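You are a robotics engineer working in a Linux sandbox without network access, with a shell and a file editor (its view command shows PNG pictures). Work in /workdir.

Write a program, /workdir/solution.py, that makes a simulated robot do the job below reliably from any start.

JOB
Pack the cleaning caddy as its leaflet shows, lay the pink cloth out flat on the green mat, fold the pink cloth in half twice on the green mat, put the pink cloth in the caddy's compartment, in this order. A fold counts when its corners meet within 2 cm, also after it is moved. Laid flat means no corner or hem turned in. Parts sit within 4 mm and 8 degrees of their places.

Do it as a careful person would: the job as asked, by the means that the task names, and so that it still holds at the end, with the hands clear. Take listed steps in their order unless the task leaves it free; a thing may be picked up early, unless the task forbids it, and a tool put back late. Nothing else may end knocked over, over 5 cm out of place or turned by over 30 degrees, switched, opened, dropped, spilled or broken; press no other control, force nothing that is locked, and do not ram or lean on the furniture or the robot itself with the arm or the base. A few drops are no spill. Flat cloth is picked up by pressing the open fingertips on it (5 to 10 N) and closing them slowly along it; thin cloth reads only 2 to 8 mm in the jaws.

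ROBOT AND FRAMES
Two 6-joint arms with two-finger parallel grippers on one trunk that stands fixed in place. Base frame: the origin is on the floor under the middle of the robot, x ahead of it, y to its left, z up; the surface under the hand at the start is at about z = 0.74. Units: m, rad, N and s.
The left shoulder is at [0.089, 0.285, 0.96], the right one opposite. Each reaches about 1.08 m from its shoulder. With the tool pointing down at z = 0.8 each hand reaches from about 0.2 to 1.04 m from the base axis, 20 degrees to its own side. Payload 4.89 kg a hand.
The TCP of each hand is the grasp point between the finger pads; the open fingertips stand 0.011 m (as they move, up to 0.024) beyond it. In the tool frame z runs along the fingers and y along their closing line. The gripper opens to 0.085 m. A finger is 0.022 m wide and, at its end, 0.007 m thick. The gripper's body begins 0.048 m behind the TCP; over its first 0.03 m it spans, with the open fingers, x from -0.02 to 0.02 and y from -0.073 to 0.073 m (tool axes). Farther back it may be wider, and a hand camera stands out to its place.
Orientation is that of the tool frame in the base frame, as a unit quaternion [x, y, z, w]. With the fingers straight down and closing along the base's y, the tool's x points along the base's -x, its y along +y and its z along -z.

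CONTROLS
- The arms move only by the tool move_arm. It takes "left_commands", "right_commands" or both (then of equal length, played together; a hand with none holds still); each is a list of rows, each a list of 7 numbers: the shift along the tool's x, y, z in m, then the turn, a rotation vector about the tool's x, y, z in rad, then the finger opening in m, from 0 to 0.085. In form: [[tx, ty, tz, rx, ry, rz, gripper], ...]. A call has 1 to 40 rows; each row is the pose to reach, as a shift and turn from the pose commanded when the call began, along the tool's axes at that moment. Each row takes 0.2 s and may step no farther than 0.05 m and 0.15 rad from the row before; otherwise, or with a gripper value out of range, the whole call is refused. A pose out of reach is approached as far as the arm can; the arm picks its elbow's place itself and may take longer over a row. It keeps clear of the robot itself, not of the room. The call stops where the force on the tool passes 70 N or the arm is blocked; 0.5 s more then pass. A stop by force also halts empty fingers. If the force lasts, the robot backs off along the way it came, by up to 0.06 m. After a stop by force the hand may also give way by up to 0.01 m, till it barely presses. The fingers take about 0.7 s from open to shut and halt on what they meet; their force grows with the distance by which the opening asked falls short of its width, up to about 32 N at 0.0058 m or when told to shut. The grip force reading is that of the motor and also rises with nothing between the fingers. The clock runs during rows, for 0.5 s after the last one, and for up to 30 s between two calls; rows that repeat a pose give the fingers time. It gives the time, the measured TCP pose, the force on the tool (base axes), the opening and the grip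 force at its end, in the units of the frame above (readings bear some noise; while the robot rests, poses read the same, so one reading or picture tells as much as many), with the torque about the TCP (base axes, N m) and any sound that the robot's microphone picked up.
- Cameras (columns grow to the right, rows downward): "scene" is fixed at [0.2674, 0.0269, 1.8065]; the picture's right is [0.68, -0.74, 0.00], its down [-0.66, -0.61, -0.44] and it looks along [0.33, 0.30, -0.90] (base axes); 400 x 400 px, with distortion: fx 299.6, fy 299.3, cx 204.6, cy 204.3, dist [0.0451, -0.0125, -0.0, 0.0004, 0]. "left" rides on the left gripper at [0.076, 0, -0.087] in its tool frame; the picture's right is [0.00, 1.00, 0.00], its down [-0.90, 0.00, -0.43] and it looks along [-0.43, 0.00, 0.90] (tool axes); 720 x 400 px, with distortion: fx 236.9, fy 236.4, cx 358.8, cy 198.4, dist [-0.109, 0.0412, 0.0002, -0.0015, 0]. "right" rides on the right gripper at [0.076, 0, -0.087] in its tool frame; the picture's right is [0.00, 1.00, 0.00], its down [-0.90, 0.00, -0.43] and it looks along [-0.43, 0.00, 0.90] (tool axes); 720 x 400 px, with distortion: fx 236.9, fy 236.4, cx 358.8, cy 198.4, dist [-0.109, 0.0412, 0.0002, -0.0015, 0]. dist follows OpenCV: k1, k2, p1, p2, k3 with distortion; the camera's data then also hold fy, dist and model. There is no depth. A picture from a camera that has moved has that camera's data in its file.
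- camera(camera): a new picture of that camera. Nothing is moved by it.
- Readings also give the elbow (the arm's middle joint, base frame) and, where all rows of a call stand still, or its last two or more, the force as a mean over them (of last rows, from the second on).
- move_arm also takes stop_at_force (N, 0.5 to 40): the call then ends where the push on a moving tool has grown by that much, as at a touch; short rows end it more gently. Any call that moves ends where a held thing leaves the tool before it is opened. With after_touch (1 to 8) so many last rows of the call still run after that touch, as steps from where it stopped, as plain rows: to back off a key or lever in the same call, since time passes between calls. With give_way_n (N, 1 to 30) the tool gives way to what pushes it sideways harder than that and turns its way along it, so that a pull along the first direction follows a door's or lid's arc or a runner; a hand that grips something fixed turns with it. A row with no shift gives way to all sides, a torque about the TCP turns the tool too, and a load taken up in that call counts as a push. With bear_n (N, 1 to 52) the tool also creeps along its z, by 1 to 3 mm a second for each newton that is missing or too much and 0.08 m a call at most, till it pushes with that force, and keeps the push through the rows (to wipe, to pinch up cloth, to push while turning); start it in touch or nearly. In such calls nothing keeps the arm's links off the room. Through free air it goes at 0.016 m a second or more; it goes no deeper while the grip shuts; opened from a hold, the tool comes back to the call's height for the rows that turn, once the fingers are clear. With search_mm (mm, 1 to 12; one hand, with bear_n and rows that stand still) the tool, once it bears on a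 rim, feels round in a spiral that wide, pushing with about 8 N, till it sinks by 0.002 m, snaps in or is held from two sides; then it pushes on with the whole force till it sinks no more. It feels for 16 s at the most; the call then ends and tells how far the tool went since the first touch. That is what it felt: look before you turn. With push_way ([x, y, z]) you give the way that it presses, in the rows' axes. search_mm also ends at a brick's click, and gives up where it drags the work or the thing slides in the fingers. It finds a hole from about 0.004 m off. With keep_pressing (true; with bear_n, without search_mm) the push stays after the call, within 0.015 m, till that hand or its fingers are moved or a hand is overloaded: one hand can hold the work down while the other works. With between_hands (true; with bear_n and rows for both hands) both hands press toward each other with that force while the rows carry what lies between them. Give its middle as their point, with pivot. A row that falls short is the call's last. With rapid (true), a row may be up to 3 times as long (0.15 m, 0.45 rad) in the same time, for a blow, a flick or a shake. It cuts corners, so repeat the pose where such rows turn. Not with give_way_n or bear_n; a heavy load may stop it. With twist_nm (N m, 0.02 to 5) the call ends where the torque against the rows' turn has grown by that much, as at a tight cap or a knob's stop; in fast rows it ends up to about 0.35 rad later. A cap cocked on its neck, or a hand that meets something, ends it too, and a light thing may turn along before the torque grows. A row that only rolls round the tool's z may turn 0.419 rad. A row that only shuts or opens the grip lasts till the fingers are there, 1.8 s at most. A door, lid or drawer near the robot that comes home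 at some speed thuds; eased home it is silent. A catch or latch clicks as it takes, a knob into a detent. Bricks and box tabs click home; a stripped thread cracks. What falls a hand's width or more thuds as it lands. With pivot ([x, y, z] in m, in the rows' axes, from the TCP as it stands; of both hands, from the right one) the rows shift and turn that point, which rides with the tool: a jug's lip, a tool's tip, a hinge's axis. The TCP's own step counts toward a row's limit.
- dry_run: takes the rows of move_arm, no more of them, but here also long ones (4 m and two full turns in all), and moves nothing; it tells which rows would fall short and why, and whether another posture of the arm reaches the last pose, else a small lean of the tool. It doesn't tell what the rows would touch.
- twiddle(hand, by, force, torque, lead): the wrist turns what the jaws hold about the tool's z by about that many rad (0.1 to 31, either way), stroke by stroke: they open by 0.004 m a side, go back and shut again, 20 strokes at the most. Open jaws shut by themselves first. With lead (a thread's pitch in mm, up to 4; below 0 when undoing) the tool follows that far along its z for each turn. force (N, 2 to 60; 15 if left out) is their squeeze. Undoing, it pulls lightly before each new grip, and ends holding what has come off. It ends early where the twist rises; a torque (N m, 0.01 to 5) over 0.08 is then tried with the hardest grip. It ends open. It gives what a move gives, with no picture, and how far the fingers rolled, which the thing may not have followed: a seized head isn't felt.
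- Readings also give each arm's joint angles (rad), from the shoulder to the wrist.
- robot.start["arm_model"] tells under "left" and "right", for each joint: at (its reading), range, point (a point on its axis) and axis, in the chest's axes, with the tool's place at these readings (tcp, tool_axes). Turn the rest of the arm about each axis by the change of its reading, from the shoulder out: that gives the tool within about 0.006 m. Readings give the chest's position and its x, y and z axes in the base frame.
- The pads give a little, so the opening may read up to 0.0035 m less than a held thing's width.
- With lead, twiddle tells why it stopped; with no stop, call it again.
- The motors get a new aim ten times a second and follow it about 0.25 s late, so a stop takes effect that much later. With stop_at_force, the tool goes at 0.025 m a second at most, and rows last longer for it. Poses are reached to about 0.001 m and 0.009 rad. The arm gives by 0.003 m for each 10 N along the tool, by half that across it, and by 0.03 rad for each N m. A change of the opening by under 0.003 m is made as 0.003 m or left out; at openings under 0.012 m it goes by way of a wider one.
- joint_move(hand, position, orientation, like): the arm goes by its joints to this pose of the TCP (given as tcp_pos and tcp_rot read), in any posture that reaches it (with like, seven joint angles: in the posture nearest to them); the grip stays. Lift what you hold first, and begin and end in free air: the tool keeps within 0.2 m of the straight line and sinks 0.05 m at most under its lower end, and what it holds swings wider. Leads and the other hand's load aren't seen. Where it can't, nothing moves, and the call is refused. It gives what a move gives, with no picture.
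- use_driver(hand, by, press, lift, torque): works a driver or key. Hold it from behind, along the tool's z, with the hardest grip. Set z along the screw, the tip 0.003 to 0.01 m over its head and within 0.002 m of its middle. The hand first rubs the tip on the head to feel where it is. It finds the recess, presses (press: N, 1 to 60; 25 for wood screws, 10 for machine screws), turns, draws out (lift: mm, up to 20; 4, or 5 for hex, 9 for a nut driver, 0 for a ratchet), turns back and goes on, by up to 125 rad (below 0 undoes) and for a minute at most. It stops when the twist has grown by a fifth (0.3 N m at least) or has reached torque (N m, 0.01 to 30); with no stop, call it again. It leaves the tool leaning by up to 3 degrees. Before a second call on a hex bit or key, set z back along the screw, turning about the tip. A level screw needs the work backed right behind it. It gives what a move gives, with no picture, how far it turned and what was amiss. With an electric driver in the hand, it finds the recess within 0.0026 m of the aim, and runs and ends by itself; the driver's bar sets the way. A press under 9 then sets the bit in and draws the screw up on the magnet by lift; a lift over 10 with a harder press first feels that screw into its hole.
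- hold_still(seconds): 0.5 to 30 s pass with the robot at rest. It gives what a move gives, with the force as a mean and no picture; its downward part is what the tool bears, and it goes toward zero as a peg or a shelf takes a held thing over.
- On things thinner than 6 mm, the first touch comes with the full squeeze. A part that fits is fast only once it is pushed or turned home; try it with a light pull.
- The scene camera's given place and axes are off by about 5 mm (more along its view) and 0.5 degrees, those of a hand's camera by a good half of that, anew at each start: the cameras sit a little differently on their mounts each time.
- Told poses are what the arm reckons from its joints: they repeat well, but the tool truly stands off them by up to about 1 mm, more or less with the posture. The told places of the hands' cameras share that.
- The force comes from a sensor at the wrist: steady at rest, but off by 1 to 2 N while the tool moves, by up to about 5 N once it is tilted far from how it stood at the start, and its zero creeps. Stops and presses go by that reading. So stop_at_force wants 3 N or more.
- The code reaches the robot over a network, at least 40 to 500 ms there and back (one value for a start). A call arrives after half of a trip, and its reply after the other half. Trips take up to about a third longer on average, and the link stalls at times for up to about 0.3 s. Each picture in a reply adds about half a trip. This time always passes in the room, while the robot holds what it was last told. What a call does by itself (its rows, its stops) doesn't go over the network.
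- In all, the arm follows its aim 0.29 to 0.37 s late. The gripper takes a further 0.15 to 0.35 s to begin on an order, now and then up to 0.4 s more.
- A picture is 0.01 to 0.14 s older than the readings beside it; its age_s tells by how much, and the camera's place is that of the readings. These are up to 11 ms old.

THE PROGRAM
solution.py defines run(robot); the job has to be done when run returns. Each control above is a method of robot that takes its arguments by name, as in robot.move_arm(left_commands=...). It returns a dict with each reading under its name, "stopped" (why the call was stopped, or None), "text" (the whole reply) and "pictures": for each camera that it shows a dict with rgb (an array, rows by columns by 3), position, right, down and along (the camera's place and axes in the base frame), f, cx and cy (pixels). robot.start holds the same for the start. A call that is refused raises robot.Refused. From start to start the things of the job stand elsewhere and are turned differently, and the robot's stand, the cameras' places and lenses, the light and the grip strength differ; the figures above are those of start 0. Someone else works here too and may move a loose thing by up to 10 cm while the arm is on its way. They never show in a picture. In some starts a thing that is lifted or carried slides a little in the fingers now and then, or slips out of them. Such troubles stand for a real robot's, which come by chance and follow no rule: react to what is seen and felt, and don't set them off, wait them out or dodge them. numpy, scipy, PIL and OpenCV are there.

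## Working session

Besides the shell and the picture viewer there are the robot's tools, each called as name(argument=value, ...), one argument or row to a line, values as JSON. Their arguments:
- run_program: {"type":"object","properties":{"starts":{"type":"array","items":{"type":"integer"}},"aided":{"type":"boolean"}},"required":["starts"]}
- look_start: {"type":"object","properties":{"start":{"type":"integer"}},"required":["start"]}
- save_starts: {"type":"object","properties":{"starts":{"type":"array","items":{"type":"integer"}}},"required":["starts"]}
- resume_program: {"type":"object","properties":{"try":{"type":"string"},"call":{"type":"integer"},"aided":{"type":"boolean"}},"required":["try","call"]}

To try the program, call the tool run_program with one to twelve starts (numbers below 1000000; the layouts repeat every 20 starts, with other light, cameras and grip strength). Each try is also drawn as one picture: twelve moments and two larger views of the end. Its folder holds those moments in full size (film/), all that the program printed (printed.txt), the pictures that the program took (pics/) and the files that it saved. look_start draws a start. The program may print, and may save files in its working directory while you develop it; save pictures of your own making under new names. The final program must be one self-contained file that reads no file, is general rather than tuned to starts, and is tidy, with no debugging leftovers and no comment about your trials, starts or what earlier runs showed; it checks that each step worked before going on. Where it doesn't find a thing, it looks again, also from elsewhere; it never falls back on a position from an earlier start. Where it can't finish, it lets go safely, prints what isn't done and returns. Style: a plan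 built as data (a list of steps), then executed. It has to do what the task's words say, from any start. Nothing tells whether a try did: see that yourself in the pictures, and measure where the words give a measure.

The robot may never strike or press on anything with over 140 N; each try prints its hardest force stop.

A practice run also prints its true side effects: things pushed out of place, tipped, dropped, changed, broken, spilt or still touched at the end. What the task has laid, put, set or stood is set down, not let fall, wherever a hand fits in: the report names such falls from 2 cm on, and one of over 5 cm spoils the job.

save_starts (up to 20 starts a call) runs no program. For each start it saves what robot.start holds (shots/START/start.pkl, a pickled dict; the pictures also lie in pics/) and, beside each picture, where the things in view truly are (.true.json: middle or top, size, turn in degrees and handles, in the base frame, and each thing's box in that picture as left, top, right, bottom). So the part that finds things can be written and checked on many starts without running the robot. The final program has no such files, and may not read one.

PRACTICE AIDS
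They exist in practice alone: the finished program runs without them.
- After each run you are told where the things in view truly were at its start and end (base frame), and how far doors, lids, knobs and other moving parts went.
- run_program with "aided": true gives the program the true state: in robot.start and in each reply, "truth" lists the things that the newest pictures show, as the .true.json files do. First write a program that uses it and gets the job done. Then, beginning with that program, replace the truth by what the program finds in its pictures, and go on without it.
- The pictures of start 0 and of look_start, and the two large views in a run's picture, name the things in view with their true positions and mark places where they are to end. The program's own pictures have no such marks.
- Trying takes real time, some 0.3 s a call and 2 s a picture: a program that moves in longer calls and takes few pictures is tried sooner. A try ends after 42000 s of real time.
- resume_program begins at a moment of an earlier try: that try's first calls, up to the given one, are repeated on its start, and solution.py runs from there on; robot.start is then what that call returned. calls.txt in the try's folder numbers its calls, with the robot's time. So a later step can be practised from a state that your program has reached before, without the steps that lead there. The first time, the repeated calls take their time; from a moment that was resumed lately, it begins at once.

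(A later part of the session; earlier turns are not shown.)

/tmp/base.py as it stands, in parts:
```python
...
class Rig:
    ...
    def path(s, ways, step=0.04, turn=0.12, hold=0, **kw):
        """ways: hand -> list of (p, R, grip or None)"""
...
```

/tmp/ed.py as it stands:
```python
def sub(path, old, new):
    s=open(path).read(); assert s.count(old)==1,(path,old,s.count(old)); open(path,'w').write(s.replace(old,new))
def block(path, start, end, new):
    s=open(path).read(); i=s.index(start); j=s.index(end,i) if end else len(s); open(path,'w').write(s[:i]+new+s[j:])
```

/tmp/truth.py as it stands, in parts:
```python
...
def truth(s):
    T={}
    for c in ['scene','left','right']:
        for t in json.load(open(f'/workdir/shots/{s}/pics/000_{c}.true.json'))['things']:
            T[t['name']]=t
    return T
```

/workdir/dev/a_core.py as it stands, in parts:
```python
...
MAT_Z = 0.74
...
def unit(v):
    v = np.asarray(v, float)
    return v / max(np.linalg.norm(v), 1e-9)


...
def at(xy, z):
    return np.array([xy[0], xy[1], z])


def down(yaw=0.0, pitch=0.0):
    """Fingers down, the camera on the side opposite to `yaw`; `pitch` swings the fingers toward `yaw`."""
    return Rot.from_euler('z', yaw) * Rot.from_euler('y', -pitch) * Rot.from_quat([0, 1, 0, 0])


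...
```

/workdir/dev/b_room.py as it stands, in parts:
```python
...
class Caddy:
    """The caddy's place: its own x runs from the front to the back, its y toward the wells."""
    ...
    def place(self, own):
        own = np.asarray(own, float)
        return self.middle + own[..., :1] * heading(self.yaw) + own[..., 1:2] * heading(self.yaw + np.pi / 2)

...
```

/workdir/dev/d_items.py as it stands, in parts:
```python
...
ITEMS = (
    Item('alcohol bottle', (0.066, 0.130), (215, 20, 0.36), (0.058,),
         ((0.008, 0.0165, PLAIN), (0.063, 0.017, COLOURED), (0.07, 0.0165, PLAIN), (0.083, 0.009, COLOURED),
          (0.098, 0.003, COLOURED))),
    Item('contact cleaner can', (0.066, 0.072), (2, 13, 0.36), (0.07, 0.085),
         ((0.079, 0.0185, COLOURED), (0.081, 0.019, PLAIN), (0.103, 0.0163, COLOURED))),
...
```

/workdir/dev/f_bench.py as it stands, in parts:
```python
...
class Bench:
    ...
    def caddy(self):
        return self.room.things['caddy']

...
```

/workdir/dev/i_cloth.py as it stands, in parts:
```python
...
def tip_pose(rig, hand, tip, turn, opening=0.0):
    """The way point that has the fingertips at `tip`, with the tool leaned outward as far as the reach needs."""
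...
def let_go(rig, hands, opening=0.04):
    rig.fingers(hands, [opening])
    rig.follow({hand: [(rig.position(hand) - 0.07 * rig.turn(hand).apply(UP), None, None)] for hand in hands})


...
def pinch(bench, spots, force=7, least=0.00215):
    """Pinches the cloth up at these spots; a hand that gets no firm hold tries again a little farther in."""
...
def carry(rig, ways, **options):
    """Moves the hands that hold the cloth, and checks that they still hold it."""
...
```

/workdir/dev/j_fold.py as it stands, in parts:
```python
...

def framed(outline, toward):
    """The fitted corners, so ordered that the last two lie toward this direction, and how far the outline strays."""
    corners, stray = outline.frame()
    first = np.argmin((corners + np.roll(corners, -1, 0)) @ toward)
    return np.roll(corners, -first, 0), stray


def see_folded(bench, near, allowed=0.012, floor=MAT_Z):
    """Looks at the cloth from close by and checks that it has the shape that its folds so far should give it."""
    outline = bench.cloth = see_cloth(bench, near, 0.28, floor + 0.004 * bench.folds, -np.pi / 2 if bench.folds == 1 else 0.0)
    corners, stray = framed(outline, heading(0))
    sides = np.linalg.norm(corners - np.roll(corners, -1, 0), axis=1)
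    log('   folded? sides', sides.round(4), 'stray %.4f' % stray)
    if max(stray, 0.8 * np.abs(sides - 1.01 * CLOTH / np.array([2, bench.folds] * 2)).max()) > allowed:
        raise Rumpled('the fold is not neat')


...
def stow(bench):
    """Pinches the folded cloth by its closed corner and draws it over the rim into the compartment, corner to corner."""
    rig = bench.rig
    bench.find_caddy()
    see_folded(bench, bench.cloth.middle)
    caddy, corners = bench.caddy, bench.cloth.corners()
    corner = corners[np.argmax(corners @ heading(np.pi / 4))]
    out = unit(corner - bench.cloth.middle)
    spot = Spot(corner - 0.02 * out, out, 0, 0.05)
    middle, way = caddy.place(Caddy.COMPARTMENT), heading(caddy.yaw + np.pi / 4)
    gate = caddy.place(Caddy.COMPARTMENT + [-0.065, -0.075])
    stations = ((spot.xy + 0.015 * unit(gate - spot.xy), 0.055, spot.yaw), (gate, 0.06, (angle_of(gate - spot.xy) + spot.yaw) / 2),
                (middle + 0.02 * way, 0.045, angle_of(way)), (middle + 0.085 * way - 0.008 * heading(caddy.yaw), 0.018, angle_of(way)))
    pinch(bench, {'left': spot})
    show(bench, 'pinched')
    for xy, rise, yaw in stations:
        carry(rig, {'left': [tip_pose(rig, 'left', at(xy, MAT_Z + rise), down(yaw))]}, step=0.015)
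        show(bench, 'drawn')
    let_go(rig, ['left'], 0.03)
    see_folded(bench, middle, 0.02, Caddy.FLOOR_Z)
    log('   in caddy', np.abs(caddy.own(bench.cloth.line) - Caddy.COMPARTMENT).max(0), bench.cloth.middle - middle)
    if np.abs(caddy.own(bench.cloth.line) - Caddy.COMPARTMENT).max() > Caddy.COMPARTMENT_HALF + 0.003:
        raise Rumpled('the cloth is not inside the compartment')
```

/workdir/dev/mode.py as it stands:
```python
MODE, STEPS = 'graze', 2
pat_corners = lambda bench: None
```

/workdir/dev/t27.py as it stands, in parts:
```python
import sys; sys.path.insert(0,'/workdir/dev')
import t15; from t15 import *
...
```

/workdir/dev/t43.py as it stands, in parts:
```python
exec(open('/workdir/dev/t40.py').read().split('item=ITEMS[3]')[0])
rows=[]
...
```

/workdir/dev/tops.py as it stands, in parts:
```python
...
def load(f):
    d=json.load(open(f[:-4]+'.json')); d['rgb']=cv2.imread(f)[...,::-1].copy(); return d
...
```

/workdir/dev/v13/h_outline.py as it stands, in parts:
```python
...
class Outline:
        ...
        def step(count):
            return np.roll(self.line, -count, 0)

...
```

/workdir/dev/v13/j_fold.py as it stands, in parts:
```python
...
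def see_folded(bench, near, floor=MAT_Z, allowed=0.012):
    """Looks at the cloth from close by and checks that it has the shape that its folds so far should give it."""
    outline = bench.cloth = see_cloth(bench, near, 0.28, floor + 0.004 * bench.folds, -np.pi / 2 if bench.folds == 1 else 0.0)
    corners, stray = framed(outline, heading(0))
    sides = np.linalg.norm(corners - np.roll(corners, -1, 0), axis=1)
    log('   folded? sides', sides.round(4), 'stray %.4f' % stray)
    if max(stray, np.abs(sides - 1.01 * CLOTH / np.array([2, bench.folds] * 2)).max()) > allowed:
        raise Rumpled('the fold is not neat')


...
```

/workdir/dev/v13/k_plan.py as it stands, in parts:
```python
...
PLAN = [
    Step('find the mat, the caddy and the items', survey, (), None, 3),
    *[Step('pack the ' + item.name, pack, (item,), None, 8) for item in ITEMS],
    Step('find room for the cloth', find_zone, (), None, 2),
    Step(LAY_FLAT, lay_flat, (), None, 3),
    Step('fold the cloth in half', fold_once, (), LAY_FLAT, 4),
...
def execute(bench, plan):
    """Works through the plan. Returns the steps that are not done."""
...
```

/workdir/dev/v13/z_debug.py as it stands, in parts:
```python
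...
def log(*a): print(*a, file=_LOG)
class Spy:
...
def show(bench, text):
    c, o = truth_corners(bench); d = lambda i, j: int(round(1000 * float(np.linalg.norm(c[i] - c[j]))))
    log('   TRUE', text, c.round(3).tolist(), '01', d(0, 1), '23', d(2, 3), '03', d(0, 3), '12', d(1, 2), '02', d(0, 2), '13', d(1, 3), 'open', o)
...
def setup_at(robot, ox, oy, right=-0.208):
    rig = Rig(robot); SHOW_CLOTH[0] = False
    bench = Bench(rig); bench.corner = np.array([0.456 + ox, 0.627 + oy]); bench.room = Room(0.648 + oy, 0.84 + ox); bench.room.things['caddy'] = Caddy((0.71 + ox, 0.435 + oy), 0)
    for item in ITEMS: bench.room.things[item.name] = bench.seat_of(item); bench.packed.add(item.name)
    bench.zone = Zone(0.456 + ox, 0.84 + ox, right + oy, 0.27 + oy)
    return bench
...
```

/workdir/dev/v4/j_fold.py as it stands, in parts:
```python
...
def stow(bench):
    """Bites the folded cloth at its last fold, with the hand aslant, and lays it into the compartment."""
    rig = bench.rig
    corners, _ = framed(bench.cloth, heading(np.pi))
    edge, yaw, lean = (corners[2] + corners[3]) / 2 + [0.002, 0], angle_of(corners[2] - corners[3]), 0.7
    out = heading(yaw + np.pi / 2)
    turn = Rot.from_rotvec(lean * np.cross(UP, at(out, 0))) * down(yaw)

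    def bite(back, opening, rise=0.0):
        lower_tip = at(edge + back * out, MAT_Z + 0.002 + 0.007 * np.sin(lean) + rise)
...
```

```bash
cd /workdir; cat > /tmp/e.py <<'EOF'
import sys; sys.path.insert(0,'/workdir/dev')
from ed import sub, block
D='/workdir/dev/'
sub(D+'j_fold.py', "max(stray, 0.8 * np.abs(", "max(stray, np.abs(")
sub(D+'j_fold.py', "see_folded(bench, middle, 0.02, Caddy.FLOOR_Z)", "see_folded(bench, middle, 0.025, Caddy.FLOOR_Z)")
block(D+'j_fold.py', "    middle, way = caddy.place(Caddy.COMPARTMENT), heading", "    let_go(rig, ['left'], 0.03)", '''    middle, gate = caddy.place(Caddy.COMPARTMENT), caddy.place(Caddy.COMPARTMENT + STOWING[0][0])
    stations = [(spot.xy + 0.015 * unit(gate - spot.xy), 0.055, spot.yaw)]
    stations += [(caddy.place(Caddy.COMPARTMENT + place), rise, caddy.yaw + yaw) for place, rise, yaw in STOWING]
    pinch(bench, {'left': spot})
    show(bench, 'pinched')
    for xy, rise, yaw in stations:
        carry(rig, {'left': [tip_pose(rig, 'left', at(xy, MAT_Z + rise), down(yaw))]}, step=0.015)
        show(bench, 'drawn')
''')
sub(D+'j_fold.py', "\n\ndef framed(", '''
# The stations of the stowing: the place from the compartment's middle, the height and the hand's yaw.
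# The last pull is nearly square to the second fold, which keeps the halves from sliding apart along it.
STOWING = ((-0.085, -0.03), 0.06, 1.1), ((-0.005, 0.042), 0.045, 0.85), ((0.057, 0.057), 0.018, 0.785)


def framed(''')
sub(D+'j_fold.py', "into the compartment, corner to corner.", "into the compartment.")
EOF
python3 /tmp/e.py; python3 dev/t27.py; cat > dev/r16.py <<'EOF'
def run(robot):
    global STOWING
    robot = Spy(robot); log('BEGIN', time.strftime('%H:%M:%S'))
    if robot.truth['flux pen']['middle'][2] < 0.79:
        bench = setup_at(robot, 0.05, 0.05)
        for item in ITEMS[3:]: del bench.room.things[item.name]; bench.packed.discard(item.name)
        bench.tried.add('flux pen')
        left = execute(bench, [step._replace(tries=2) for step in PLAN[4:5]]); print('left', left)
    else:
        bench = setup_at(robot, *BED); bench.folds = 2; bench.find_caddy = lambda: None
        bench.cloth = type('C', (), dict(middle=np.array(robot.truth['pink cloth']['middle'][:2])))
        STOWING = PATH or STOWING
        log('== stow')
        try: stow(bench)
        except Trouble as e: log('TROUBLE', e); print('TROUBLE', e)
        show(bench, 'END')
    log('FINISH', time.strftime('%H:%M:%S'))
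EOF
echo "BED, PATH = (0, 0), None" > dev/mode.py; bash dev/mk.sh h_outline.py i_cloth.py j_fold.py k_plan.py z_debug.py mode.py r16.py; sed -n 232,242p runs/056_start802/calls.txt;  sed -n 84,90p runs/056_start807/calls.txt; python3 - <<'EOF'
import json; print(json.load(open('/workdir/start0/pics/000_left.json')).keys())
import glob; f=glob.glob('/workdir/shots/*/pics/*left.true.json')[:1]; print(open(f[0]).read()[:600])
EOF
```

```text
(0, 0) |fold_once drapes [(-0.0, 12), (0.0047, 7)] part [0.035] |fold_again drapes 0.0099584719073974 part [0.025] part [0.073] best hand left gap 0.004 [-0.71 -0.71] part [0.028] |stow part [0.086] part [0.029]
(-0.05, -0.05) |fold_once drapes [(-0.0, 12), (0.0047, 7)] part [0.035] |fold_again drapes 0.0099584719073974 part [0.025] part [0.073] best hand left gap 0.004 [-0.71 -0.71] part [0.028] |stow part [0.086] part [0.022]
(0, 0.05) |fold_once drapes [(-0.0, 12), (0.0047, 7)] part [0.035] |fold_again drapes 0.0099584719073974 part [0.025] part [0.073] best hand left gap 0.004 [-0.71 -0.71] part [0.028] |stow part [0.086] part [0.038]
(0.1, 0.1) |fold_once drapes [(-0.0, 12), (0.0047, 7)] part [0.045] |fold_again drapes 0.011303060223542435 part [0.025] part [0.0, -0.001, -0.002, -0.003, -0.004] best hand left gap 0.004 [-0.71 -0.71] part [0.028] |stow part [0.086] part [0.042]
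(0.1, 0.05) |fold_once drapes [(-0.0, 12), (0.0047, 7)] part [0.035] |fold_again drapes 0.010901313730411696 part [0.025] part [0.0, -0.001, -0.002, -0.003, -0.004] best hand left gap 0.004 [-0.71 -0.71] part [0.028] |stow part [0.086] part [0.034]
(0.05, 0.05) |fold_once drapes [(-0.0, 12), (0.0047, 7)] part [0.035] |fold_again drapes 0.0099584719073974 part [0.025] part [0.073] best hand left gap 0.004 [-0.71 -0.71] part [0.028] |stow part [0.086] part [0.036]
(-0.05, 0.1) |fold_once drapes [(-0.0, 12), (0.0047, 7)] part [0.032] |fold_again drapes 0.0099584719073974 part [0.025] part [0.073] best hand left gap 0.004 [-0.71 -0.71] part [0.028] |stow part [0.086] part [0.042]
(-0.1, -0.05) |fold_once drapes [(-0.0, 12), (0.0047, 7)] part [0.036] |fold_again drapes 0.0099584719073974 part [0.025] part [0.073] best hand left gap 0.004 [-0.71 -0.71] part [0.028] |stow part [0.086] part [0.023]
(0, -0.05) |fold_once drapes [(-0.0, 12), (0.0047, 7)] part [0.035] |fold_again drapes 0.0099584719073974 part [0.025] part [0.073] best hand left gap 0.004 [-0.71 -0.71] part [0.028] |stow part [0.086] part [0.02]
(-0.1, 0.1) |fold_once drapes [(-0.0, 12), (0.0047, 7)] part [0.024] |fold_again drapes 0.0099584719073974 part [0.025] part [0.073] best hand left gap 0.004 [-0.71 -0.71] part [0.028] |stow part [0.086] part [0.042]
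(-0.05, 0) |fold_once drapes [(-0.0, 12), (0.0047, 7)] part [0.035] |fold_again drapes 0.0099584719073974 part [0.025] part [0.073] best hand left gap 0.004 [-0.71 -0.71] part [0.028] |stow part [0.086] part [0.031]
(-0.1, 0.05) |fold_once drapes [(-0.0, 12), (0.0047, 7)] part [0.035] |fold_again drapes 0.0099584719073974 part [0.025] part [0.073] best hand left gap 0.004 [-0.71 -0.71] part [0.028] |stow part [0.086] part [0.042]
232 536.0 s move_arm
233 537.3 s move_arm
234 542.0 s move_arm
235 542.1 s camera
236 546.1 s move_arm
237 546.2 s camera
238 549.9 s move_arm
239 558.0 s move_arm
240 559.5 s move_arm
241 562.9 s move_arm
242 565.4 s move_arm
84 145.2 s move_arm
85 145.3 s camera
86 146.8 s move_arm
87 146.9 s camera
88 149.7 s move_arm
89 149.8 s camera
90 151.3 s move_arm
dict_keys(['position', 'right', 'down', 'along', 'f', 'cx', 'cy', 'fy', 'dist', 'model', 'age_s'])
{"time_s": 0.0, "things": [{"name": "alcohol bottle", "centre": [0.509, 0.174, 0.789], "size": [0.034, 0.034, 0.098], "yaw": -70.0, "tilt": 0, "foot_top_z": [0.74, 0.838], "box": [192, 141, 235, 170]}, {"name": "contact cleaner can", "centre": [0.55, 0.06, 0.792], "size": [0.038, 0.038, 0.104], "yaw": -107.0, "tilt": 0, "foot_top_z": [0.74, 0.844], "box": [119, 162, 184, 201]}, {"name": "swab tube", "centre": [0.492, 0.515, 0.785], "size": [0.032, 0.032, 0.09], "yaw": 155.0, "tilt": 0, "foot_top_z": [0.74, 0.83], "box": [403, 131, 434, 161]}, {"name": "flux pen", "centre": [0.483, 0.339, 0.799
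```

```bash
cd /workdir; ls dev; cat dev/r16.py; cat dev/mode.py; cat dev/mk.sh
```

```text
a_core.py
b_room.py
base.py
brief.sh
c_sight.py
camlib.py
chk.py
clean_056.py
d_items.py
e1.py
e2.py
e3.py
e4.py
e5.py
e_common.py
ed.py
f1.py
f2.sh
f3.py
f_bench.py
films.py
g_pack.py
gaps.py
h_outline.py
head.txt
i_cloth.py
i_cloth_v1.py
i_cloth_v2.py
j_fold.py
k_plan.py
landings.py
lint.py
mk.sh
mode.py
mont.py
notes.py
off.py
r1.py
r10.py
r11.py
r12.py
r13.py
r14.py
r15.py
r16.py
r2.py
r2b.py
r4.py
r5.py
r6.py
r7.py
r8.py
r9.py
short.sh
snaps.py
st.py
strip.py
sum.py
t1.py
t10.py
t11.py
t12.py
t13.py
t14.py
t15.py
t16.py
t17.py
t18.py
t19.py
t2.py
t20.py
t21.py
t22.py
t23.py
t24.py
t25.py
t26.py
t27.py
t28.py
t29.py
t3.py
t30.py
t31.py
t32.py
t33.py
t34.py
t35.py
t36.py
t37.py
t38.py
t4.py
t40.py
t41.py
t42.py
t43.py
t5.py
t6.py
t7.py
t8.py
t9.py
tops.py
truth.py
v10
v11
v12
v13
v3
v4
v5
v6
v7
v8
v9
vec.py
w.sh
z_debug.py
zoom.py
zs.py
def run(robot):
    global STOWING
    robot = Spy(robot); log('BEGIN', time.strftime('%H:%M:%S'))
    if robot.truth['flux pen']['middle'][2] < 0.79:
        bench = setup_at(robot, 0.05, 0.05)
        for item in ITEMS[3:]: del bench.room.things[item.name]; bench.packed.discard(item.name)
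        bench.tried.add('flux pen')
        left = execute(bench, [step._replace(tries=2) for step in PLAN[4:5]]); print('left', left)
    else:
        bench = setup_at(robot, *BED); bench.folds = 2; bench.find_caddy = lambda: None
        bench.cloth = type('C', (), dict(middle=np.array(robot.truth['pink cloth']['middle'][:2])))
        STOWING = PATH or STOWING
        log('== stow')
        try: stow(bench)
        except Trouble as e: log('TROUBLE', e); print('TROUBLE', e)
        show(bench, 'END')
    log('FINISH', time.strftime('%H:%M:%S'))
BED, PATH = (0, 0), None
#!/bin/bash
cd /workdir/dev; cat a_core.py b_room.py c_sight.py d_items.py f_bench.py g_pack.py "$@" > ../solution.py; python3 -m pyflakes ../solution.py 2>/dev/null || python3 -m py_compile ../solution.py
```

```bash
cd /workdir; cat dev/j_fold.py; cat dev/k_plan.py
```

```text
# ---------------------------------------------------------------- folding and stowing

# The stations of the first fold: the hanging hems graze the mat and are swept back before any weight comes on them.
DRAPING = (0.28, 0.17, 0), (0.27, 0.143, 0), (0.19, 0.118, 0), (0.12, 0.085, 0), (0.03, 0.017, 0.5), (0, 0.014, 0.5)

# The stations of the second fold: the halves are lowered in front of the bench and drawn up over its edge.
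COMBING = (0.2, 0.17, 0), (0.2, 0.07, 0.7), (0.1, 0.035, 0.7), (0, 0.016, 0.7)

# The stations of the stowing: the place from the compartment's middle, the height and the hand's yaw.
# The last pull is nearly square to the second fold, which keeps the halves from sliding apart along it.
STOWING = ((-0.085, -0.03), 0.06, 1.1), ((-0.005, 0.042), 0.045, 0.85), ((0.057, 0.057), 0.018, 0.785)


def framed(outline, toward):
    """The fitted corners, so ordered that the last two lie toward this direction, and how far the outline strays."""
    corners, stray = outline.frame()
    first = np.argmin((corners + np.roll(corners, -1, 0)) @ toward)
    return np.roll(corners, -first, 0), stray


def see_folded(bench, near, allowed=0.012, floor=MAT_Z):
    """Looks at the cloth from close by and checks that it has the shape that its folds so far should give it."""
    outline = bench.cloth = see_cloth(bench, near, 0.28, floor + 0.004 * bench.folds, -np.pi / 2 if bench.folds == 1 else 0.0)
    corners, stray = framed(outline, heading(0))
    sides = np.linalg.norm(corners - np.roll(corners, -1, 0), axis=1)
    log('   folded? sides', sides.round(4), 'stray %.4f' % stray)
    if max(stray, np.abs(sides - 1.01 * CLOTH / np.array([2, bench.folds] * 2)).max()) > allowed:
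        raise Rumpled('the fold is not neat')


def plan_drape(bench, end):
    """How both hands can pinch a middle line of the cloth, lift it and lay it down leftward, with the fold at `end`."""
    rig, plans, way = bench.rig, [], heading(np.pi / 2)
    corners, _ = framed(bench.cloth, heading(0))
    edges = (corners + np.roll(corners, -1, 0)) / 2
    for (left, right), flips in itertools.product((edges[[3, 1]], edges[[2, 0]]), itertools.product((0, np.pi), repeat=2)):
        middle, across, half = (left + right) / 2, unit(left - right), np.linalg.norm(left - right) / 2 - 0.018
        spots = {hand: Spot(middle + half * SIDE[hand] * across, SIDE[hand] * across, flip, 0.04) for hand, flip in zip(HANDS, flips)}
        swing, ways = -angle_of(across), {}
        if not all(wrist_allows(hand, spot.yaw, spot.yaw + swing) for hand, spot in spots.items()):
            continue
        for hand, spot in spots.items():
            ways[hand] = [tip_pose(rig, hand, at(middle + share * (end - DRAPING[0][0] * way - middle)
                                                 + half * SIDE[hand] * heading((share - 1) * swing), MAT_Z + 0.17),
                                   down(spot.yaw + share * swing)) for share in np.linspace(0, 1, 2 + int(abs(swing) / 0.28))[:-1]]
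            ways[hand] += laying_way(rig, hand, end + [half * SIDE[hand], 0], way, down(spot.yaw + swing), DRAPING)
        gap = leeway(bench, {hand: approach + ways[hand] for hand, approach in pinch_ways(bench, spots).items()})
        if gap > -0.01:
            plans.append((min(gap, 0.005) - 0.001 * (abs(swing) + sum(abs(spot.yaw) for spot in spots.values())), spots, ways))
    log('   drapes', [(round(float(plan[0]), 4), len(plan[2]['left'])) for plan in plans])
    if not plans:
        raise Rumpled('the middle of the cloth is out of reach')
    return max(plans, key=lambda plan: plan[0])[1:]


def fold_once(bench):
    """Lifts the cloth by its middle line, so that its halves hang together, and lays them down with the fold on the left."""
    rig, zone = bench.rig, bench.zone
    end = np.array([zone.front + 0.16, np.clip(0.08, zone.right + 0.3, zone.left - 0.12)])
    spots, ways = plan_drape(bench, end)
    bench.folds = 1
    pinch(bench, spots)
    show(bench, 'pinched')
    carry(rig, {hand: ways[hand][:1 - len(DRAPING)] for hand in HANDS}, step=0.03, rest=4)
    show(bench, 'hang')
    carry(rig, {hand: ways[hand][1 - len(DRAPING):] for hand in HANDS}, step=0.025, rest=1)
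    show(bench, 'laid')
    let_go(rig, HANDS, 0.025)
    see_folded(bench, end - [0, 0.065], 0.0087)


def pat_corners(bench):
    """Presses down the corners of the twice folded cloth, which may be curled up; the fingers come over them from inside."""
    rig, corner = bench.rig, framed(bench.cloth, heading(0))[0][1]
    out = unit(corner - bench.cloth.middle)
    hand, way = best_hand(bench, out, [(corner - back * out, rise, 0.014) for back, rise in ((0.045, 0.1), (0.045, 0.014), (0.02, 0.014))])
    if hand:
        part_hands(bench, {hand: way[:2], OTHER[hand]: [aside(bench, OTHER[hand])] * 2})
        rig.follow({hand: way[2:]}, step=0.01)
        rig.follow({hand: way[2:]}, rest=12, bear_n=7)
        show(bench, 'worked')
        lift_off(rig, [hand])


def fold_again(bench):
    """Lifts the strip by its middle and draws the hanging halves up over the bench's front edge, which combs them together.

    On the open side the fingers lean onto the hems, so that the lower ply comes along.
    """
    rig, way, ways = bench.rig, heading(0), {}
    corners, _ = framed(bench.cloth, way)
    closed, opened = (corners[0] + corners[3]) / 2, (corners[1] + corners[2]) / 2
    across = unit(closed - opened)
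    spots = {'left': Spot(closed - 0.014 * across, across, np.pi, 0.045), 'right': Spot(opened + 0.015 * across, -across, np.pi, 0.045, 0.25)}
    half, middle = np.linalg.norm(spots['left'].xy - spots['right'].xy) / 2 - 0.001, (spots['left'].xy + spots['right'].xy) / 2
    end, square = np.array([bench.zone.front + 0.15, middle[1]]), Rot.from_euler('z', np.pi / 2 - angle_of(across))
    for hand, spot in spots.items():
        ways[hand] = [tip_pose(rig, hand, at(middle + [0, SIDE[hand] * half], MAT_Z + 0.17), square * spot.turn)]
        ways[hand] += laying_way(rig, hand, end + [0, SIDE[hand] * half], way, square * spot.turn, COMBING)
    approach = pinch_ways(bench, spots)
    gap = leeway(bench, {hand: approach[hand] + ways[hand] for hand in HANDS}, transit=False)
    log('   drapes', gap)
    if gap < -0.01:
        raise Rumpled('the middle of the strip is out of reach')
    bench.folds = 2
    part_hands(bench, {hand: approach[hand][:1] for hand in HANDS})
    pinch(bench, spots, 12)
    show(bench, 'pinched')
    carry(rig, {hand: ways[hand][:1] for hand in HANDS}, step=0.025)
    show(bench, 'lifted')
    carry(rig, {hand: ways[hand][1:3] for hand in HANDS}, step=0.03, rest=2)
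    show(bench, 'hang')
    carry(rig, {hand: ways[hand][3:] for hand in HANDS}, step=0.025, rest=1)
    show(bench, 'laid')
    let_go(rig, HANDS, 0.025)
    see_folded(bench, end - 0.06 * way)
    pat_corners(bench)


def stow(bench):
    """Pinches the folded cloth by its closed corner and draws it over the rim into the compartment."""
    rig = bench.rig
    bench.find_caddy()
    see_folded(bench, bench.cloth.middle)
    caddy, corners = bench.caddy, bench.cloth.corners()
    corner = corners[np.argmax(corners @ heading(np.pi / 4))]
    out = unit(corner - bench.cloth.middle)
    spot = Spot(corner - 0.02 * out, out, 0, 0.05)
    middle, gate = caddy.place(Caddy.COMPARTMENT), caddy.place(Caddy.COMPARTMENT + STOWING[0][0])
    stations = [(spot.xy + 0.015 * unit(gate - spot.xy), 0.055, spot.yaw)]
    stations += [(caddy.place(Caddy.COMPARTMENT + place), rise, caddy.yaw + yaw) for place, rise, yaw in STOWING]
    pinch(bench, {'left': spot})
    show(bench, 'pinched')
    for xy, rise, yaw in stations:
        carry(rig, {'left': [tip_pose(rig, 'left', at(xy, MAT_Z + rise), down(yaw))]}, step=0.015)
        show(bench, 'drawn')
    let_go(rig, ['left'], 0.03)
    see_folded(bench, middle, 0.025, Caddy.FLOOR_Z)
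    log('   in caddy', np.abs(caddy.own(bench.cloth.line) - Caddy.COMPARTMENT).max(0), bench.cloth.middle - middle)
    if np.abs(caddy.own(bench.cloth.line) - Caddy.COMPARTMENT).max() > Caddy.COMPARTMENT_HALF + 0.003:
        raise Rumpled('the cloth is not inside the compartment')


# ---------------------------------------------------------------- the job

# `again` names the step to go back to after a failure; `tries` is how often the step may fail.
Step = namedtuple('Step', 'name routine arguments again tries')
LAY_FLAT = 'lay the cloth out flat'
PLAN = [
    Step('find the mat, the caddy and the items', survey, (), None, 3),
    *[Step('pack the ' + item.name, pack, (item,), None, 8) for item in ITEMS],
    Step('find room for the cloth', find_zone, (), None, 2),
    Step(LAY_FLAT, lay_flat, (), None, 3),
    Step('fold the cloth in half', fold_once, (), LAY_FLAT, 4),
    Step('fold the cloth in half again', fold_again, (), LAY_FLAT, 4),
    Step('put the cloth in the compartment', stow, (), LAY_FLAT, 4),
]


def free_hands(bench):
    """Sets down what the hands still hold and takes them clear."""
    rig = bench.rig
    if bench.zone:
        bench.let_go_at = lay_down(bench)
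    elif bench.room:
        if rig.grip['left'] < rig.width('left') - 0.002:
            rig.go('left', at(rig.position('left'), MAT_Z + 0.03), step=0.005, stop_at_force=5)
        rig.fingers(['left'], [min(rig.width('left') + 0.012, OPEN)])
        rig.follow({'left': [raised(rig, 'left', 0.95)]})


def execute(bench, plan):
    """Works through the plan. Returns the steps that are not done."""
    names, failures, index = [step.name for step in plan], dict.fromkeys(plan, 0), 0
    while index < len(plan):
        step = plan[index]
        log('==', step.name)
        try:
            step.routine(bench, *step.arguments)
            index += 1
        except (Trouble, bench.rig.robot.Refused) as trouble:
            print('Could not %s: %s.' % (step.name, trouble))
            log('TROUBLE', trouble)
            free_hands(bench)
            failures[step] += 1
            index = names.index(step.again or step.name)
            if failures[step] == step.tries:
                break
    return plan[index:]


def run(robot):
    bench = Bench(Rig(robot))
    left = execute(bench, PLAN)
    if bench.zone:
        bench.rig.follow({hand: [raised(bench.rig, hand), aside(bench, hand)] for hand in HANDS})
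    print('Not done: %s.' % '; '.join(step.name for step in left) if left else 'Done.')
```

```bash
cd /workdir; cat dev/z_debug.py; cat dev/gaps.py; cat dev/strip.py; ls runs | tail -20; cat runs/056_start802/calls.txt | sed -n 230,260p
```

```text
# ---------------------------------------------------------------- debugging aids
import time, pickle
MODEL = {'left': {'at': [-0.21502, -0.09809, 0.0, 1.86785, 1.77238, 1.56957, -0.21433], 'range': [[-2.96706, 2.96706], [-1.65806, 1.95477], [0.0, 0.0], [0.03491, 2.86234], [-1.15192, 4.76475], [-2.96706, 2.96706], [-3.05433, 3.05433]], 'point': [[0.06, 0.42, 0.0], [0.0894, 0.2852, 0.0], [0.0894, 0.2852, 0.0], [0.0208, 0.4043, 0.423], [0.3962, 0.4863, 0.3455], [0.4233, 0.3622, 0.3455], [0.5213, 0.3835, 0.2458]], 'axis': [[0.0, 0.0, -1.0], [-0.2133, 0.977, 0.0], [0.0, 0.0, 0.0], [-0.2133, 0.977, 0.0], [0.2133, -0.977, 0.0], [0.977, 0.2133, 0.0029], [-0.003, 0.0006, 1.0]], 'slides': [False, False, False, False, False, False, False], 'tcp': [0.5218, 0.3834, 0.1038], 'tool_axes': [[-1.0, -0.0007, -0.003], [-0.0007, 1.0, -0.0006], [0.003, -0.0006, -1.0]]}, 'right': {'at': [0.47578, 0.366, 0.0, 1.45491, 1.82143, 1.57097, 0.47543], 'range': [[-2.96706, 2.96706], [-1.65806, 1.95477], [0.0, 0.0], [0.03491, 2.86234], [-1.15192, 4.76475], [-2.96706, 2.96706], [-3.05433, 3.05433]], 'point': [[0.06, -0.42, 0.0], [-0.0032, -0.2973, 0.0], [-0.0032, -0.2973, 0.0], [0.192, -0.3441, 0.3968], [0.5296, -0.1702, 0.2998], [0.4715, -0.0573, 0.2998], [0.5604, -0.0115, 0.1998]], 'axis': [[0.0, 0.0, 1.0], [-0.458, 0.8889, 0.0], [0.0, 0.0, 0.0], [-0.458, 0.8889, 0.0], [0.458, -0.8889, 0.0], [-0.8889, -0.458, -0.0005], [0.0005, 0.0, -1.0]], 'slides': [False, False, False, False, False, False, False], 'tcp': [0.5605, -0.0115, 0.0578], 'tool_axes': [[-1.0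, -0.0003, -0.0005], [-0.0003, 1.0, 0.0], [0.0005, 0.0, -1.0]]}}
_LOG = open('log.txt', 'w', buffering=1)
def log(*a): print(*a, file=_LOG)
class Spy:
    def __init__(s, robot):
        s._r = robot; s.start = robot.start; s.Refused = robot.Refused; s.truth = {t['name']: t for t in robot.start.get('truth') or []}; s.n = 0; s.clock = 0
        s.resumed = 'arm_model' not in s.start
        if 'left_tcp_pos' not in s.start: s.start = s.hold_still(seconds=0.5)
        s.start = dict(s.start); s.start.setdefault('arm_model', MODEL)
    def __getattr__(s, name):
        f = getattr(s._r, name)
        def call(**kw):
            t = time.time(); r = f(**kw); s.n += 1
            for x in r.get('truth') or []: s.truth[x['name']] = x
            if 'clock' in r:
                if not r['stopped'] and any(w in r['text'] for w in ('short', 'near', 'reach')): log('   TEXT', ' / '.join(l for l in r['text'].split('\n') if any(w in l for w in ('short', 'near', 'reach')))[:300])
                s.clock = r['clock']
                hs = [h for h in HANDS if h + '_commands' in kw or kw.get('hand') == h] or HANDS
                log('#%d t=%.1f' % (s.n, r['clock']), *['%s%s F%s%s w%.4f' % (h[0], r[h + '_tcp_pos'], r[h + '_contact_force'], ' M%s' % r[h + '_moment'] if 'bear_n' in kw else '', r[h + '_grip_width']) for h in hs],
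                      *['%s=%s' % (k, v) for k, v in kw.items() if 'commands' not in k and k != 'push_way'], ('STOP ' + r['stopped'][:150]) if r['stopped'] else '', *[l for l in r['text'].split('\n') if 'sound' in l or 'heard' in l or 'felt' in l], '(%.0fs)' % (time.time() - t))
            elif name == 'camera':
                c = [x for x in r.get('truth') or [] if x['name'] == 'pink cloth']
                log('#%d pic %s' % (s.n, kw['camera']), *(['cloth', c[0]['own_corners'], 'open', c[0]['lies_open'], 'top', c[0]['top_z']] if c and SHOW_CLOTH[0] else []))
            return r
        return call
SHOW_CLOTH = [True]
SHOT = [0]; RECORDS = []; VARIANT = 0; TRIAL = dict(along=0.018, inward=0.028, span=0.04, depth=0.02, opening=0.05, press=0, gather=0.04, tilt=0.0038, pin=0.031, force=12, inset=0.015, lean=0.25, flip=np.pi / 2, cut=0.006); RNG = np.random.default_rng()
def truth_corners(bench):
    c = bench.rig.robot.truth.get('pink cloth')
    return (np.array(c['own_corners']), c['lies_open']) if c else (np.zeros((4, 3)), 0)
def show(bench, text):
    c, o = truth_corners(bench); d = lambda i, j: int(round(1000 * float(np.linalg.norm(c[i] - c[j]))))
    log('   TRUE', text, c.round(3).tolist(), '01', d(0, 1), '23', d(2, 3), '03', d(0, 3), '12', d(1, 2), '02', d(0, 2), '13', d(1, 3), 'open', o)
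def draw(bench, marks=(), text=''):
    view = bench.view; mid = view.on_level(view.centre, MAT_Z)[0] if view.position[2] < 1.08 else bench.zone.middle
    g = Grid(mid, 0.26, 0.001)
    im = (np.clip(view.sample(view.colour, g.points(MAT_Z + 0.002)) * 1.25, 0, 1) * 255).astype(np.uint8)[:, :, ::-1].copy()
    px = lambda p: tuple(int(round(v)) for v in ((np.asarray(p)[:2] - g.low) / g.cell)[::-1])
    for i, p in enumerate(truth_corners(bench)[0]):
        cv2.circle(im, px(view.on_level(view.project(p), MAT_Z)[0]), 6, [(255, 0, 0), (0, 255, 255), (255, 255, 0), (0, 0, 0)][i], 2)
    for p in marks: cv2.drawMarker(im, px(p), (255, 255, 255), cv2.MARKER_TILTED_CROSS, 16, 2)
    im = im[::-1, ::-1].copy()
    cv2.putText(im, '%d o%.2f %s' % (bench.rig.robot.n, truth_corners(bench)[1], text), (4, 26), 0, 0.9, (0, 255, 255), 2)
    cv2.imwrite('snap_%02d.jpg' % SHOT[0], im)
def record(bench, outline):
    SHOT[0] += 1; draw(bench); v = bench.view; rig = bench.rig
    RECORDS.append(dict(n=rig.robot.n, pic=dict(rgb=v.rgb, position=v.position, right=v.axes[:, 0], down=v.axes[:, 1], along=v.axes[:, 2], f=v.focal[0], fy=v.focal[1], cx=v.centre[0], cy=v.centre[1], dist=v.dist),
                        tcp=rig.position('left'), quat=rig.turn('left').as_quat(), width=rig.width('left'), truth=rig.robot.truth.get('pink cloth'), zone=vars(bench.zone)))
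    pickle.dump(RECORDS, open('cloth.pkl', 'wb')); show(bench, 'seen %d' % SHOT[0])
def note_choice(bench, tips, beliefs, taken, score):
    draw(bench, [tips[i].xy for i in taken], 's%.2f' % score)
    RECORDS[-1].update(taken=taken, beliefs=beliefs, tips=[tuple(t) for t in tips]); c = truth_corners(bench)[0]
    log('   CHOICE', taken, round(score, 2), *['%s%d/%.2f/%dmm' % ('*' * (i in taken), np.degrees(t.angle), beliefs[i], 1000 * np.linalg.norm(c[:, :2] - t.xy, axis=1).min()) for i, t in enumerate(tips) if t.angle < 2.5 or i in taken])
def new_trial():
    TRIAL.update(depth=float(RNG.choice([0.022, 0.028])), opening=float(RNG.choice([0.028, 0.034, 0.04])), press=int(RNG.integers(2))); log('   TRIAL', TRIAL)
def note_pinch(bench, spots, attempt):
    c = truth_corners(bench)[0]
    for h, spot in spots.items():
        d = np.linalg.norm(c - tip_of(bench.rig, h), axis=1)
        log('   PINCH', h, 'try', attempt, 'open %.3f w %.4f' % (spot.opening, bench.rig.width(h)), 'corner', d.argmin(), '%dmm' % (1000 * d.min()))
def note_hang(bench, spots):
    c = truth_corners(bench)[0]
    log('   HANG', *['%s %s' % (h[0], (1000 * np.linalg.norm(c - tip_of(bench.rig, h), axis=1)).astype(int).tolist()) for h in spots], 'drop', (1000 * (tip_of(bench.rig, list(spots)[0])[2] - c[:, 2])).astype(int).tolist())
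def pic_of(v):
    return dict(rgb=v.rgb, position=v.position, right=v.axes[:, 0], down=v.axes[:, 1], along=v.axes[:, 2], f=v.focal[0], fy=v.focal[1], cx=v.centre[0], cy=v.centre[1], dist=v.dist)
def second_view(bench):
    rig = bench.rig; rig.go('left', rig.position('left') + [0, 0.17, -0.06]); v = bench.look()
    RECORDS[-1]['second'] = dict(pic=pic_of(v), tcp=rig.position('left'), quat=rig.turn('left').as_quat(), width=rig.width('left'))
DROP = [None]
def note_fallen(bench, item, shape):
    t = bench.rig.robot.truth.get(item.name)
    log('   FALLEN', item.name, None if shape is None else (shape.middle.round(4).tolist(), shape.axis.round(2).tolist()), 'true', {k: t[k] for k in t if k not in ('name', 'box')} if t else None)
def note_lifted(bench, item, held, grasp):
    if DROP[0] == item.name:
        DROP[0] = None; rig = bench.rig; log('   TEST DROP', item.name)
        end = held.tcp_for(bench.caddy.place(item.well), MAT_Z + 0.14, grasp.end_turn); share = RNG.uniform(0.4, 1)
        travel(rig, bench.room, 'left', at(rig.position('left') + share * (end - rig.position('left')) + [0, -0.01, 0], end[2]), grasp.end_turn, load=held.balls)
        rig.fingers(['left'], [grasp.opening]); rig.go('left', rig.position('left') + 0.02 * UP, rest=4); rig.fingers(['left'], [0])
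def setup19(robot):
    rig = Rig(robot); SHOW_CLOTH[0] = False
    bench = Bench(rig); bench.corner = np.array([0.406, 0.577]); bench.room = Room(0.598, 0.775); bench.room.things['caddy'] = Caddy((0.66, 0.385), 0)
    for item in ITEMS: bench.room.things[item.name] = bench.seat_of(item)
    bench.zone = Zone(0.406, 0.775, -0.25, 0.17)
    return bench
def setup_at(robot, ox, oy, right=-0.208):
    rig = Rig(robot); SHOW_CLOTH[0] = False
    bench = Bench(rig); bench.corner = np.array([0.456 + ox, 0.627 + oy]); bench.room = Room(0.648 + oy, 0.84 + ox); bench.room.things['caddy'] = Caddy((0.71 + ox, 0.435 + oy), 0)
    for item in ITEMS: bench.room.things[item.name] = bench.seat_of(item); bench.packed.add(item.name)
    bench.zone = Zone(0.456 + ox, 0.84 + ox, right + oy, 0.27 + oy)
    return bench
FILM = []
def film(bench, text, hands=HANDS):
    for h in hands:
        im = np.asarray(bench.rig.robot.camera(camera=h)['pictures'][h]['rgb'])[100:400, 160:560, ::-1].copy()
        cv2.putText(im, '%s %s w%.1f' % (h[0], text, 1000 * bench.rig.width(h)), (3, 14), 0, 0.5, (0, 255, 255), 1); FILM.append(im)
    pickle.dump(FILM, open('film.pkl', 'wb'))
LIMIT = 1100
class TimeUp(Exception): pass
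_see_cloth, _run = globals().get('see_cloth'), globals().get('run')
def see_cloth(bench, *a, **k):
    if getattr(bench.rig.robot, 'clock', 0) > LIMIT and not bench.folds: raise TimeUp
    return _see_cloth(bench, *a, **k)
def run(robot):
    SHOW_CLOTH[0] = False
    try: _run(Spy(robot))
    except TimeUp: print('TIME UP')
import sys, json, re, numpy as np, itertools, glob
def gaps(c):
    c=np.array(c); 
    d3=max(np.linalg.norm(a-b) for a,b in itertools.combinations(c,2))
    d2=max(np.linalg.norm((a-b)[:2]) for a,b in itertools.combinations(c,2))
    return round(1000*d3),round(1000*d2)
C={801:[[0.629, 0.311, 0.747], [0.628, 0.319, 0.749], [0.636, 0.315, 0.751], [0.634, 0.309, 0.746]],
802:[[0.641, 0.305, 0.748], [0.651, 0.304, 0.754], [0.652, 0.293, 0.754], [0.64, 0.307, 0.747]],
803:[[0.577, 0.291, 0.747], [0.586, 0.261, 0.747], [0.586, 0.263, 0.749], [0.616, 0.259, 0.755]],
808:[[0.694, 0.346, 0.749], [0.691, 0.362, 0.746], [0.688, 0.361, 0.749], [0.703, 0.361, 0.763]],
816:[[0.692, 0.351, 0.746], [0.692, 0.357, 0.749], [0.699, 0.355, 0.755], [0.699, 0.348, 0.746]],
817:[[0.586, 0.303, 0.748], [0.582, 0.304, 0.746], [0.596, 0.291, 0.746], [0.602, 0.301, 0.753]],
819:[[0.585, 0.257, 0.748], [0.583, 0.264, 0.748], [0.589, 0.262, 0.752], [0.592, 0.253, 0.746]],
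800:[[0.652, 0.297, 0.758], [0.641, 0.306, 0.754], [0.646, 0.301, 0.752], [0.653, 0.298, 0.751]],
809:[[0.603, 0.404, 0.761], [0.599, 0.402, 0.746], [0.594, 0.404, 0.747], [0.592, 0.406, 0.748]],
815:[[0.628, 0.271, 0.749], [0.628, 0.265, 0.747], [0.631, 0.261, 0.746], [0.64, 0.27, 0.751]],
804:[[0.639, 0.359, 0.752], [0.642, 0.352, 0.746], [0.637, 0.355, 0.747], [0.635, 0.363, 0.75]]}
for k,v in C.items(): print(k,gaps(v))
"""Builds the clean solution from the sources: drops the statements that only log."""
import ast, re, sys
PARTS = 'a_core b_room c_sight d_items f_bench g_pack h_outline i_cloth j_fold k_plan'.split()
DEBUG = {'log', 'show', 'film', 'record', 'note_pinch', 'note_hang', 'note_choice', 'note_fallen', 'note_lifted'}
text = open('/workdir/dev/head.txt').read() + ''.join(open('/workdir/dev/%s.py' % p).read() for p in PARTS)
lines, drop = text.split('\n'), set()
for node in ast.walk(ast.parse(text)):
    if isinstance(node, ast.Expr) and isinstance(node.value, ast.Call) and getattr(node.value.func, 'id', None) in DEBUG:
        assert not lines[node.lineno - 1][:node.col_offset].strip() and not lines[node.end_lineno - 1][node.end_col_offset:].strip(), lines[node.lineno - 1]
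        drop.update(range(node.lineno - 1, node.end_lineno))
text = '\n'.join(line for i, line in enumerate(lines) if i not in drop)
text = re.sub(r'except Trouble as trouble:\n(?!.*trouble)', 'except Trouble:\n', text)
text = text.replace('for attempt in range(4):\n        if stopped', 'for _ in range(4):\n        if stopped').replace('for rank, (worth, taken)', 'for rank, (_, taken)')
text = re.sub(r'\n{4,}', '\n\n\n', text).rstrip('\n') + '\n'
ast.parse(text)
open(sys.argv[1], 'w').write(text)
055_start709
055_start710
055_start711
055_start712
055_start713
055_start714
055_start715
055_start718
056_start800
056_start801
056_start802
056_start803
056_start804
056_start807
056_start808
056_start809
056_start815
056_start816
056_start817
056_start819
230 531.5 s move_arm
231 532.8 s move_arm
232 536.0 s move_arm
233 537.3 s move_arm
234 542.0 s move_arm
235 542.1 s camera
236 546.1 s move_arm
237 546.2 s camera
238 549.9 s move_arm
239 558.0 s move_arm
240 559.5 s move_arm
241 562.9 s move_arm
242 565.4 s move_arm
243 567.1 s move_arm
244 568.6 s move_arm
245 569.6 s move_arm
246 571.9 s move_arm
247 572.0 s camera
248 575.1 s move_arm
```

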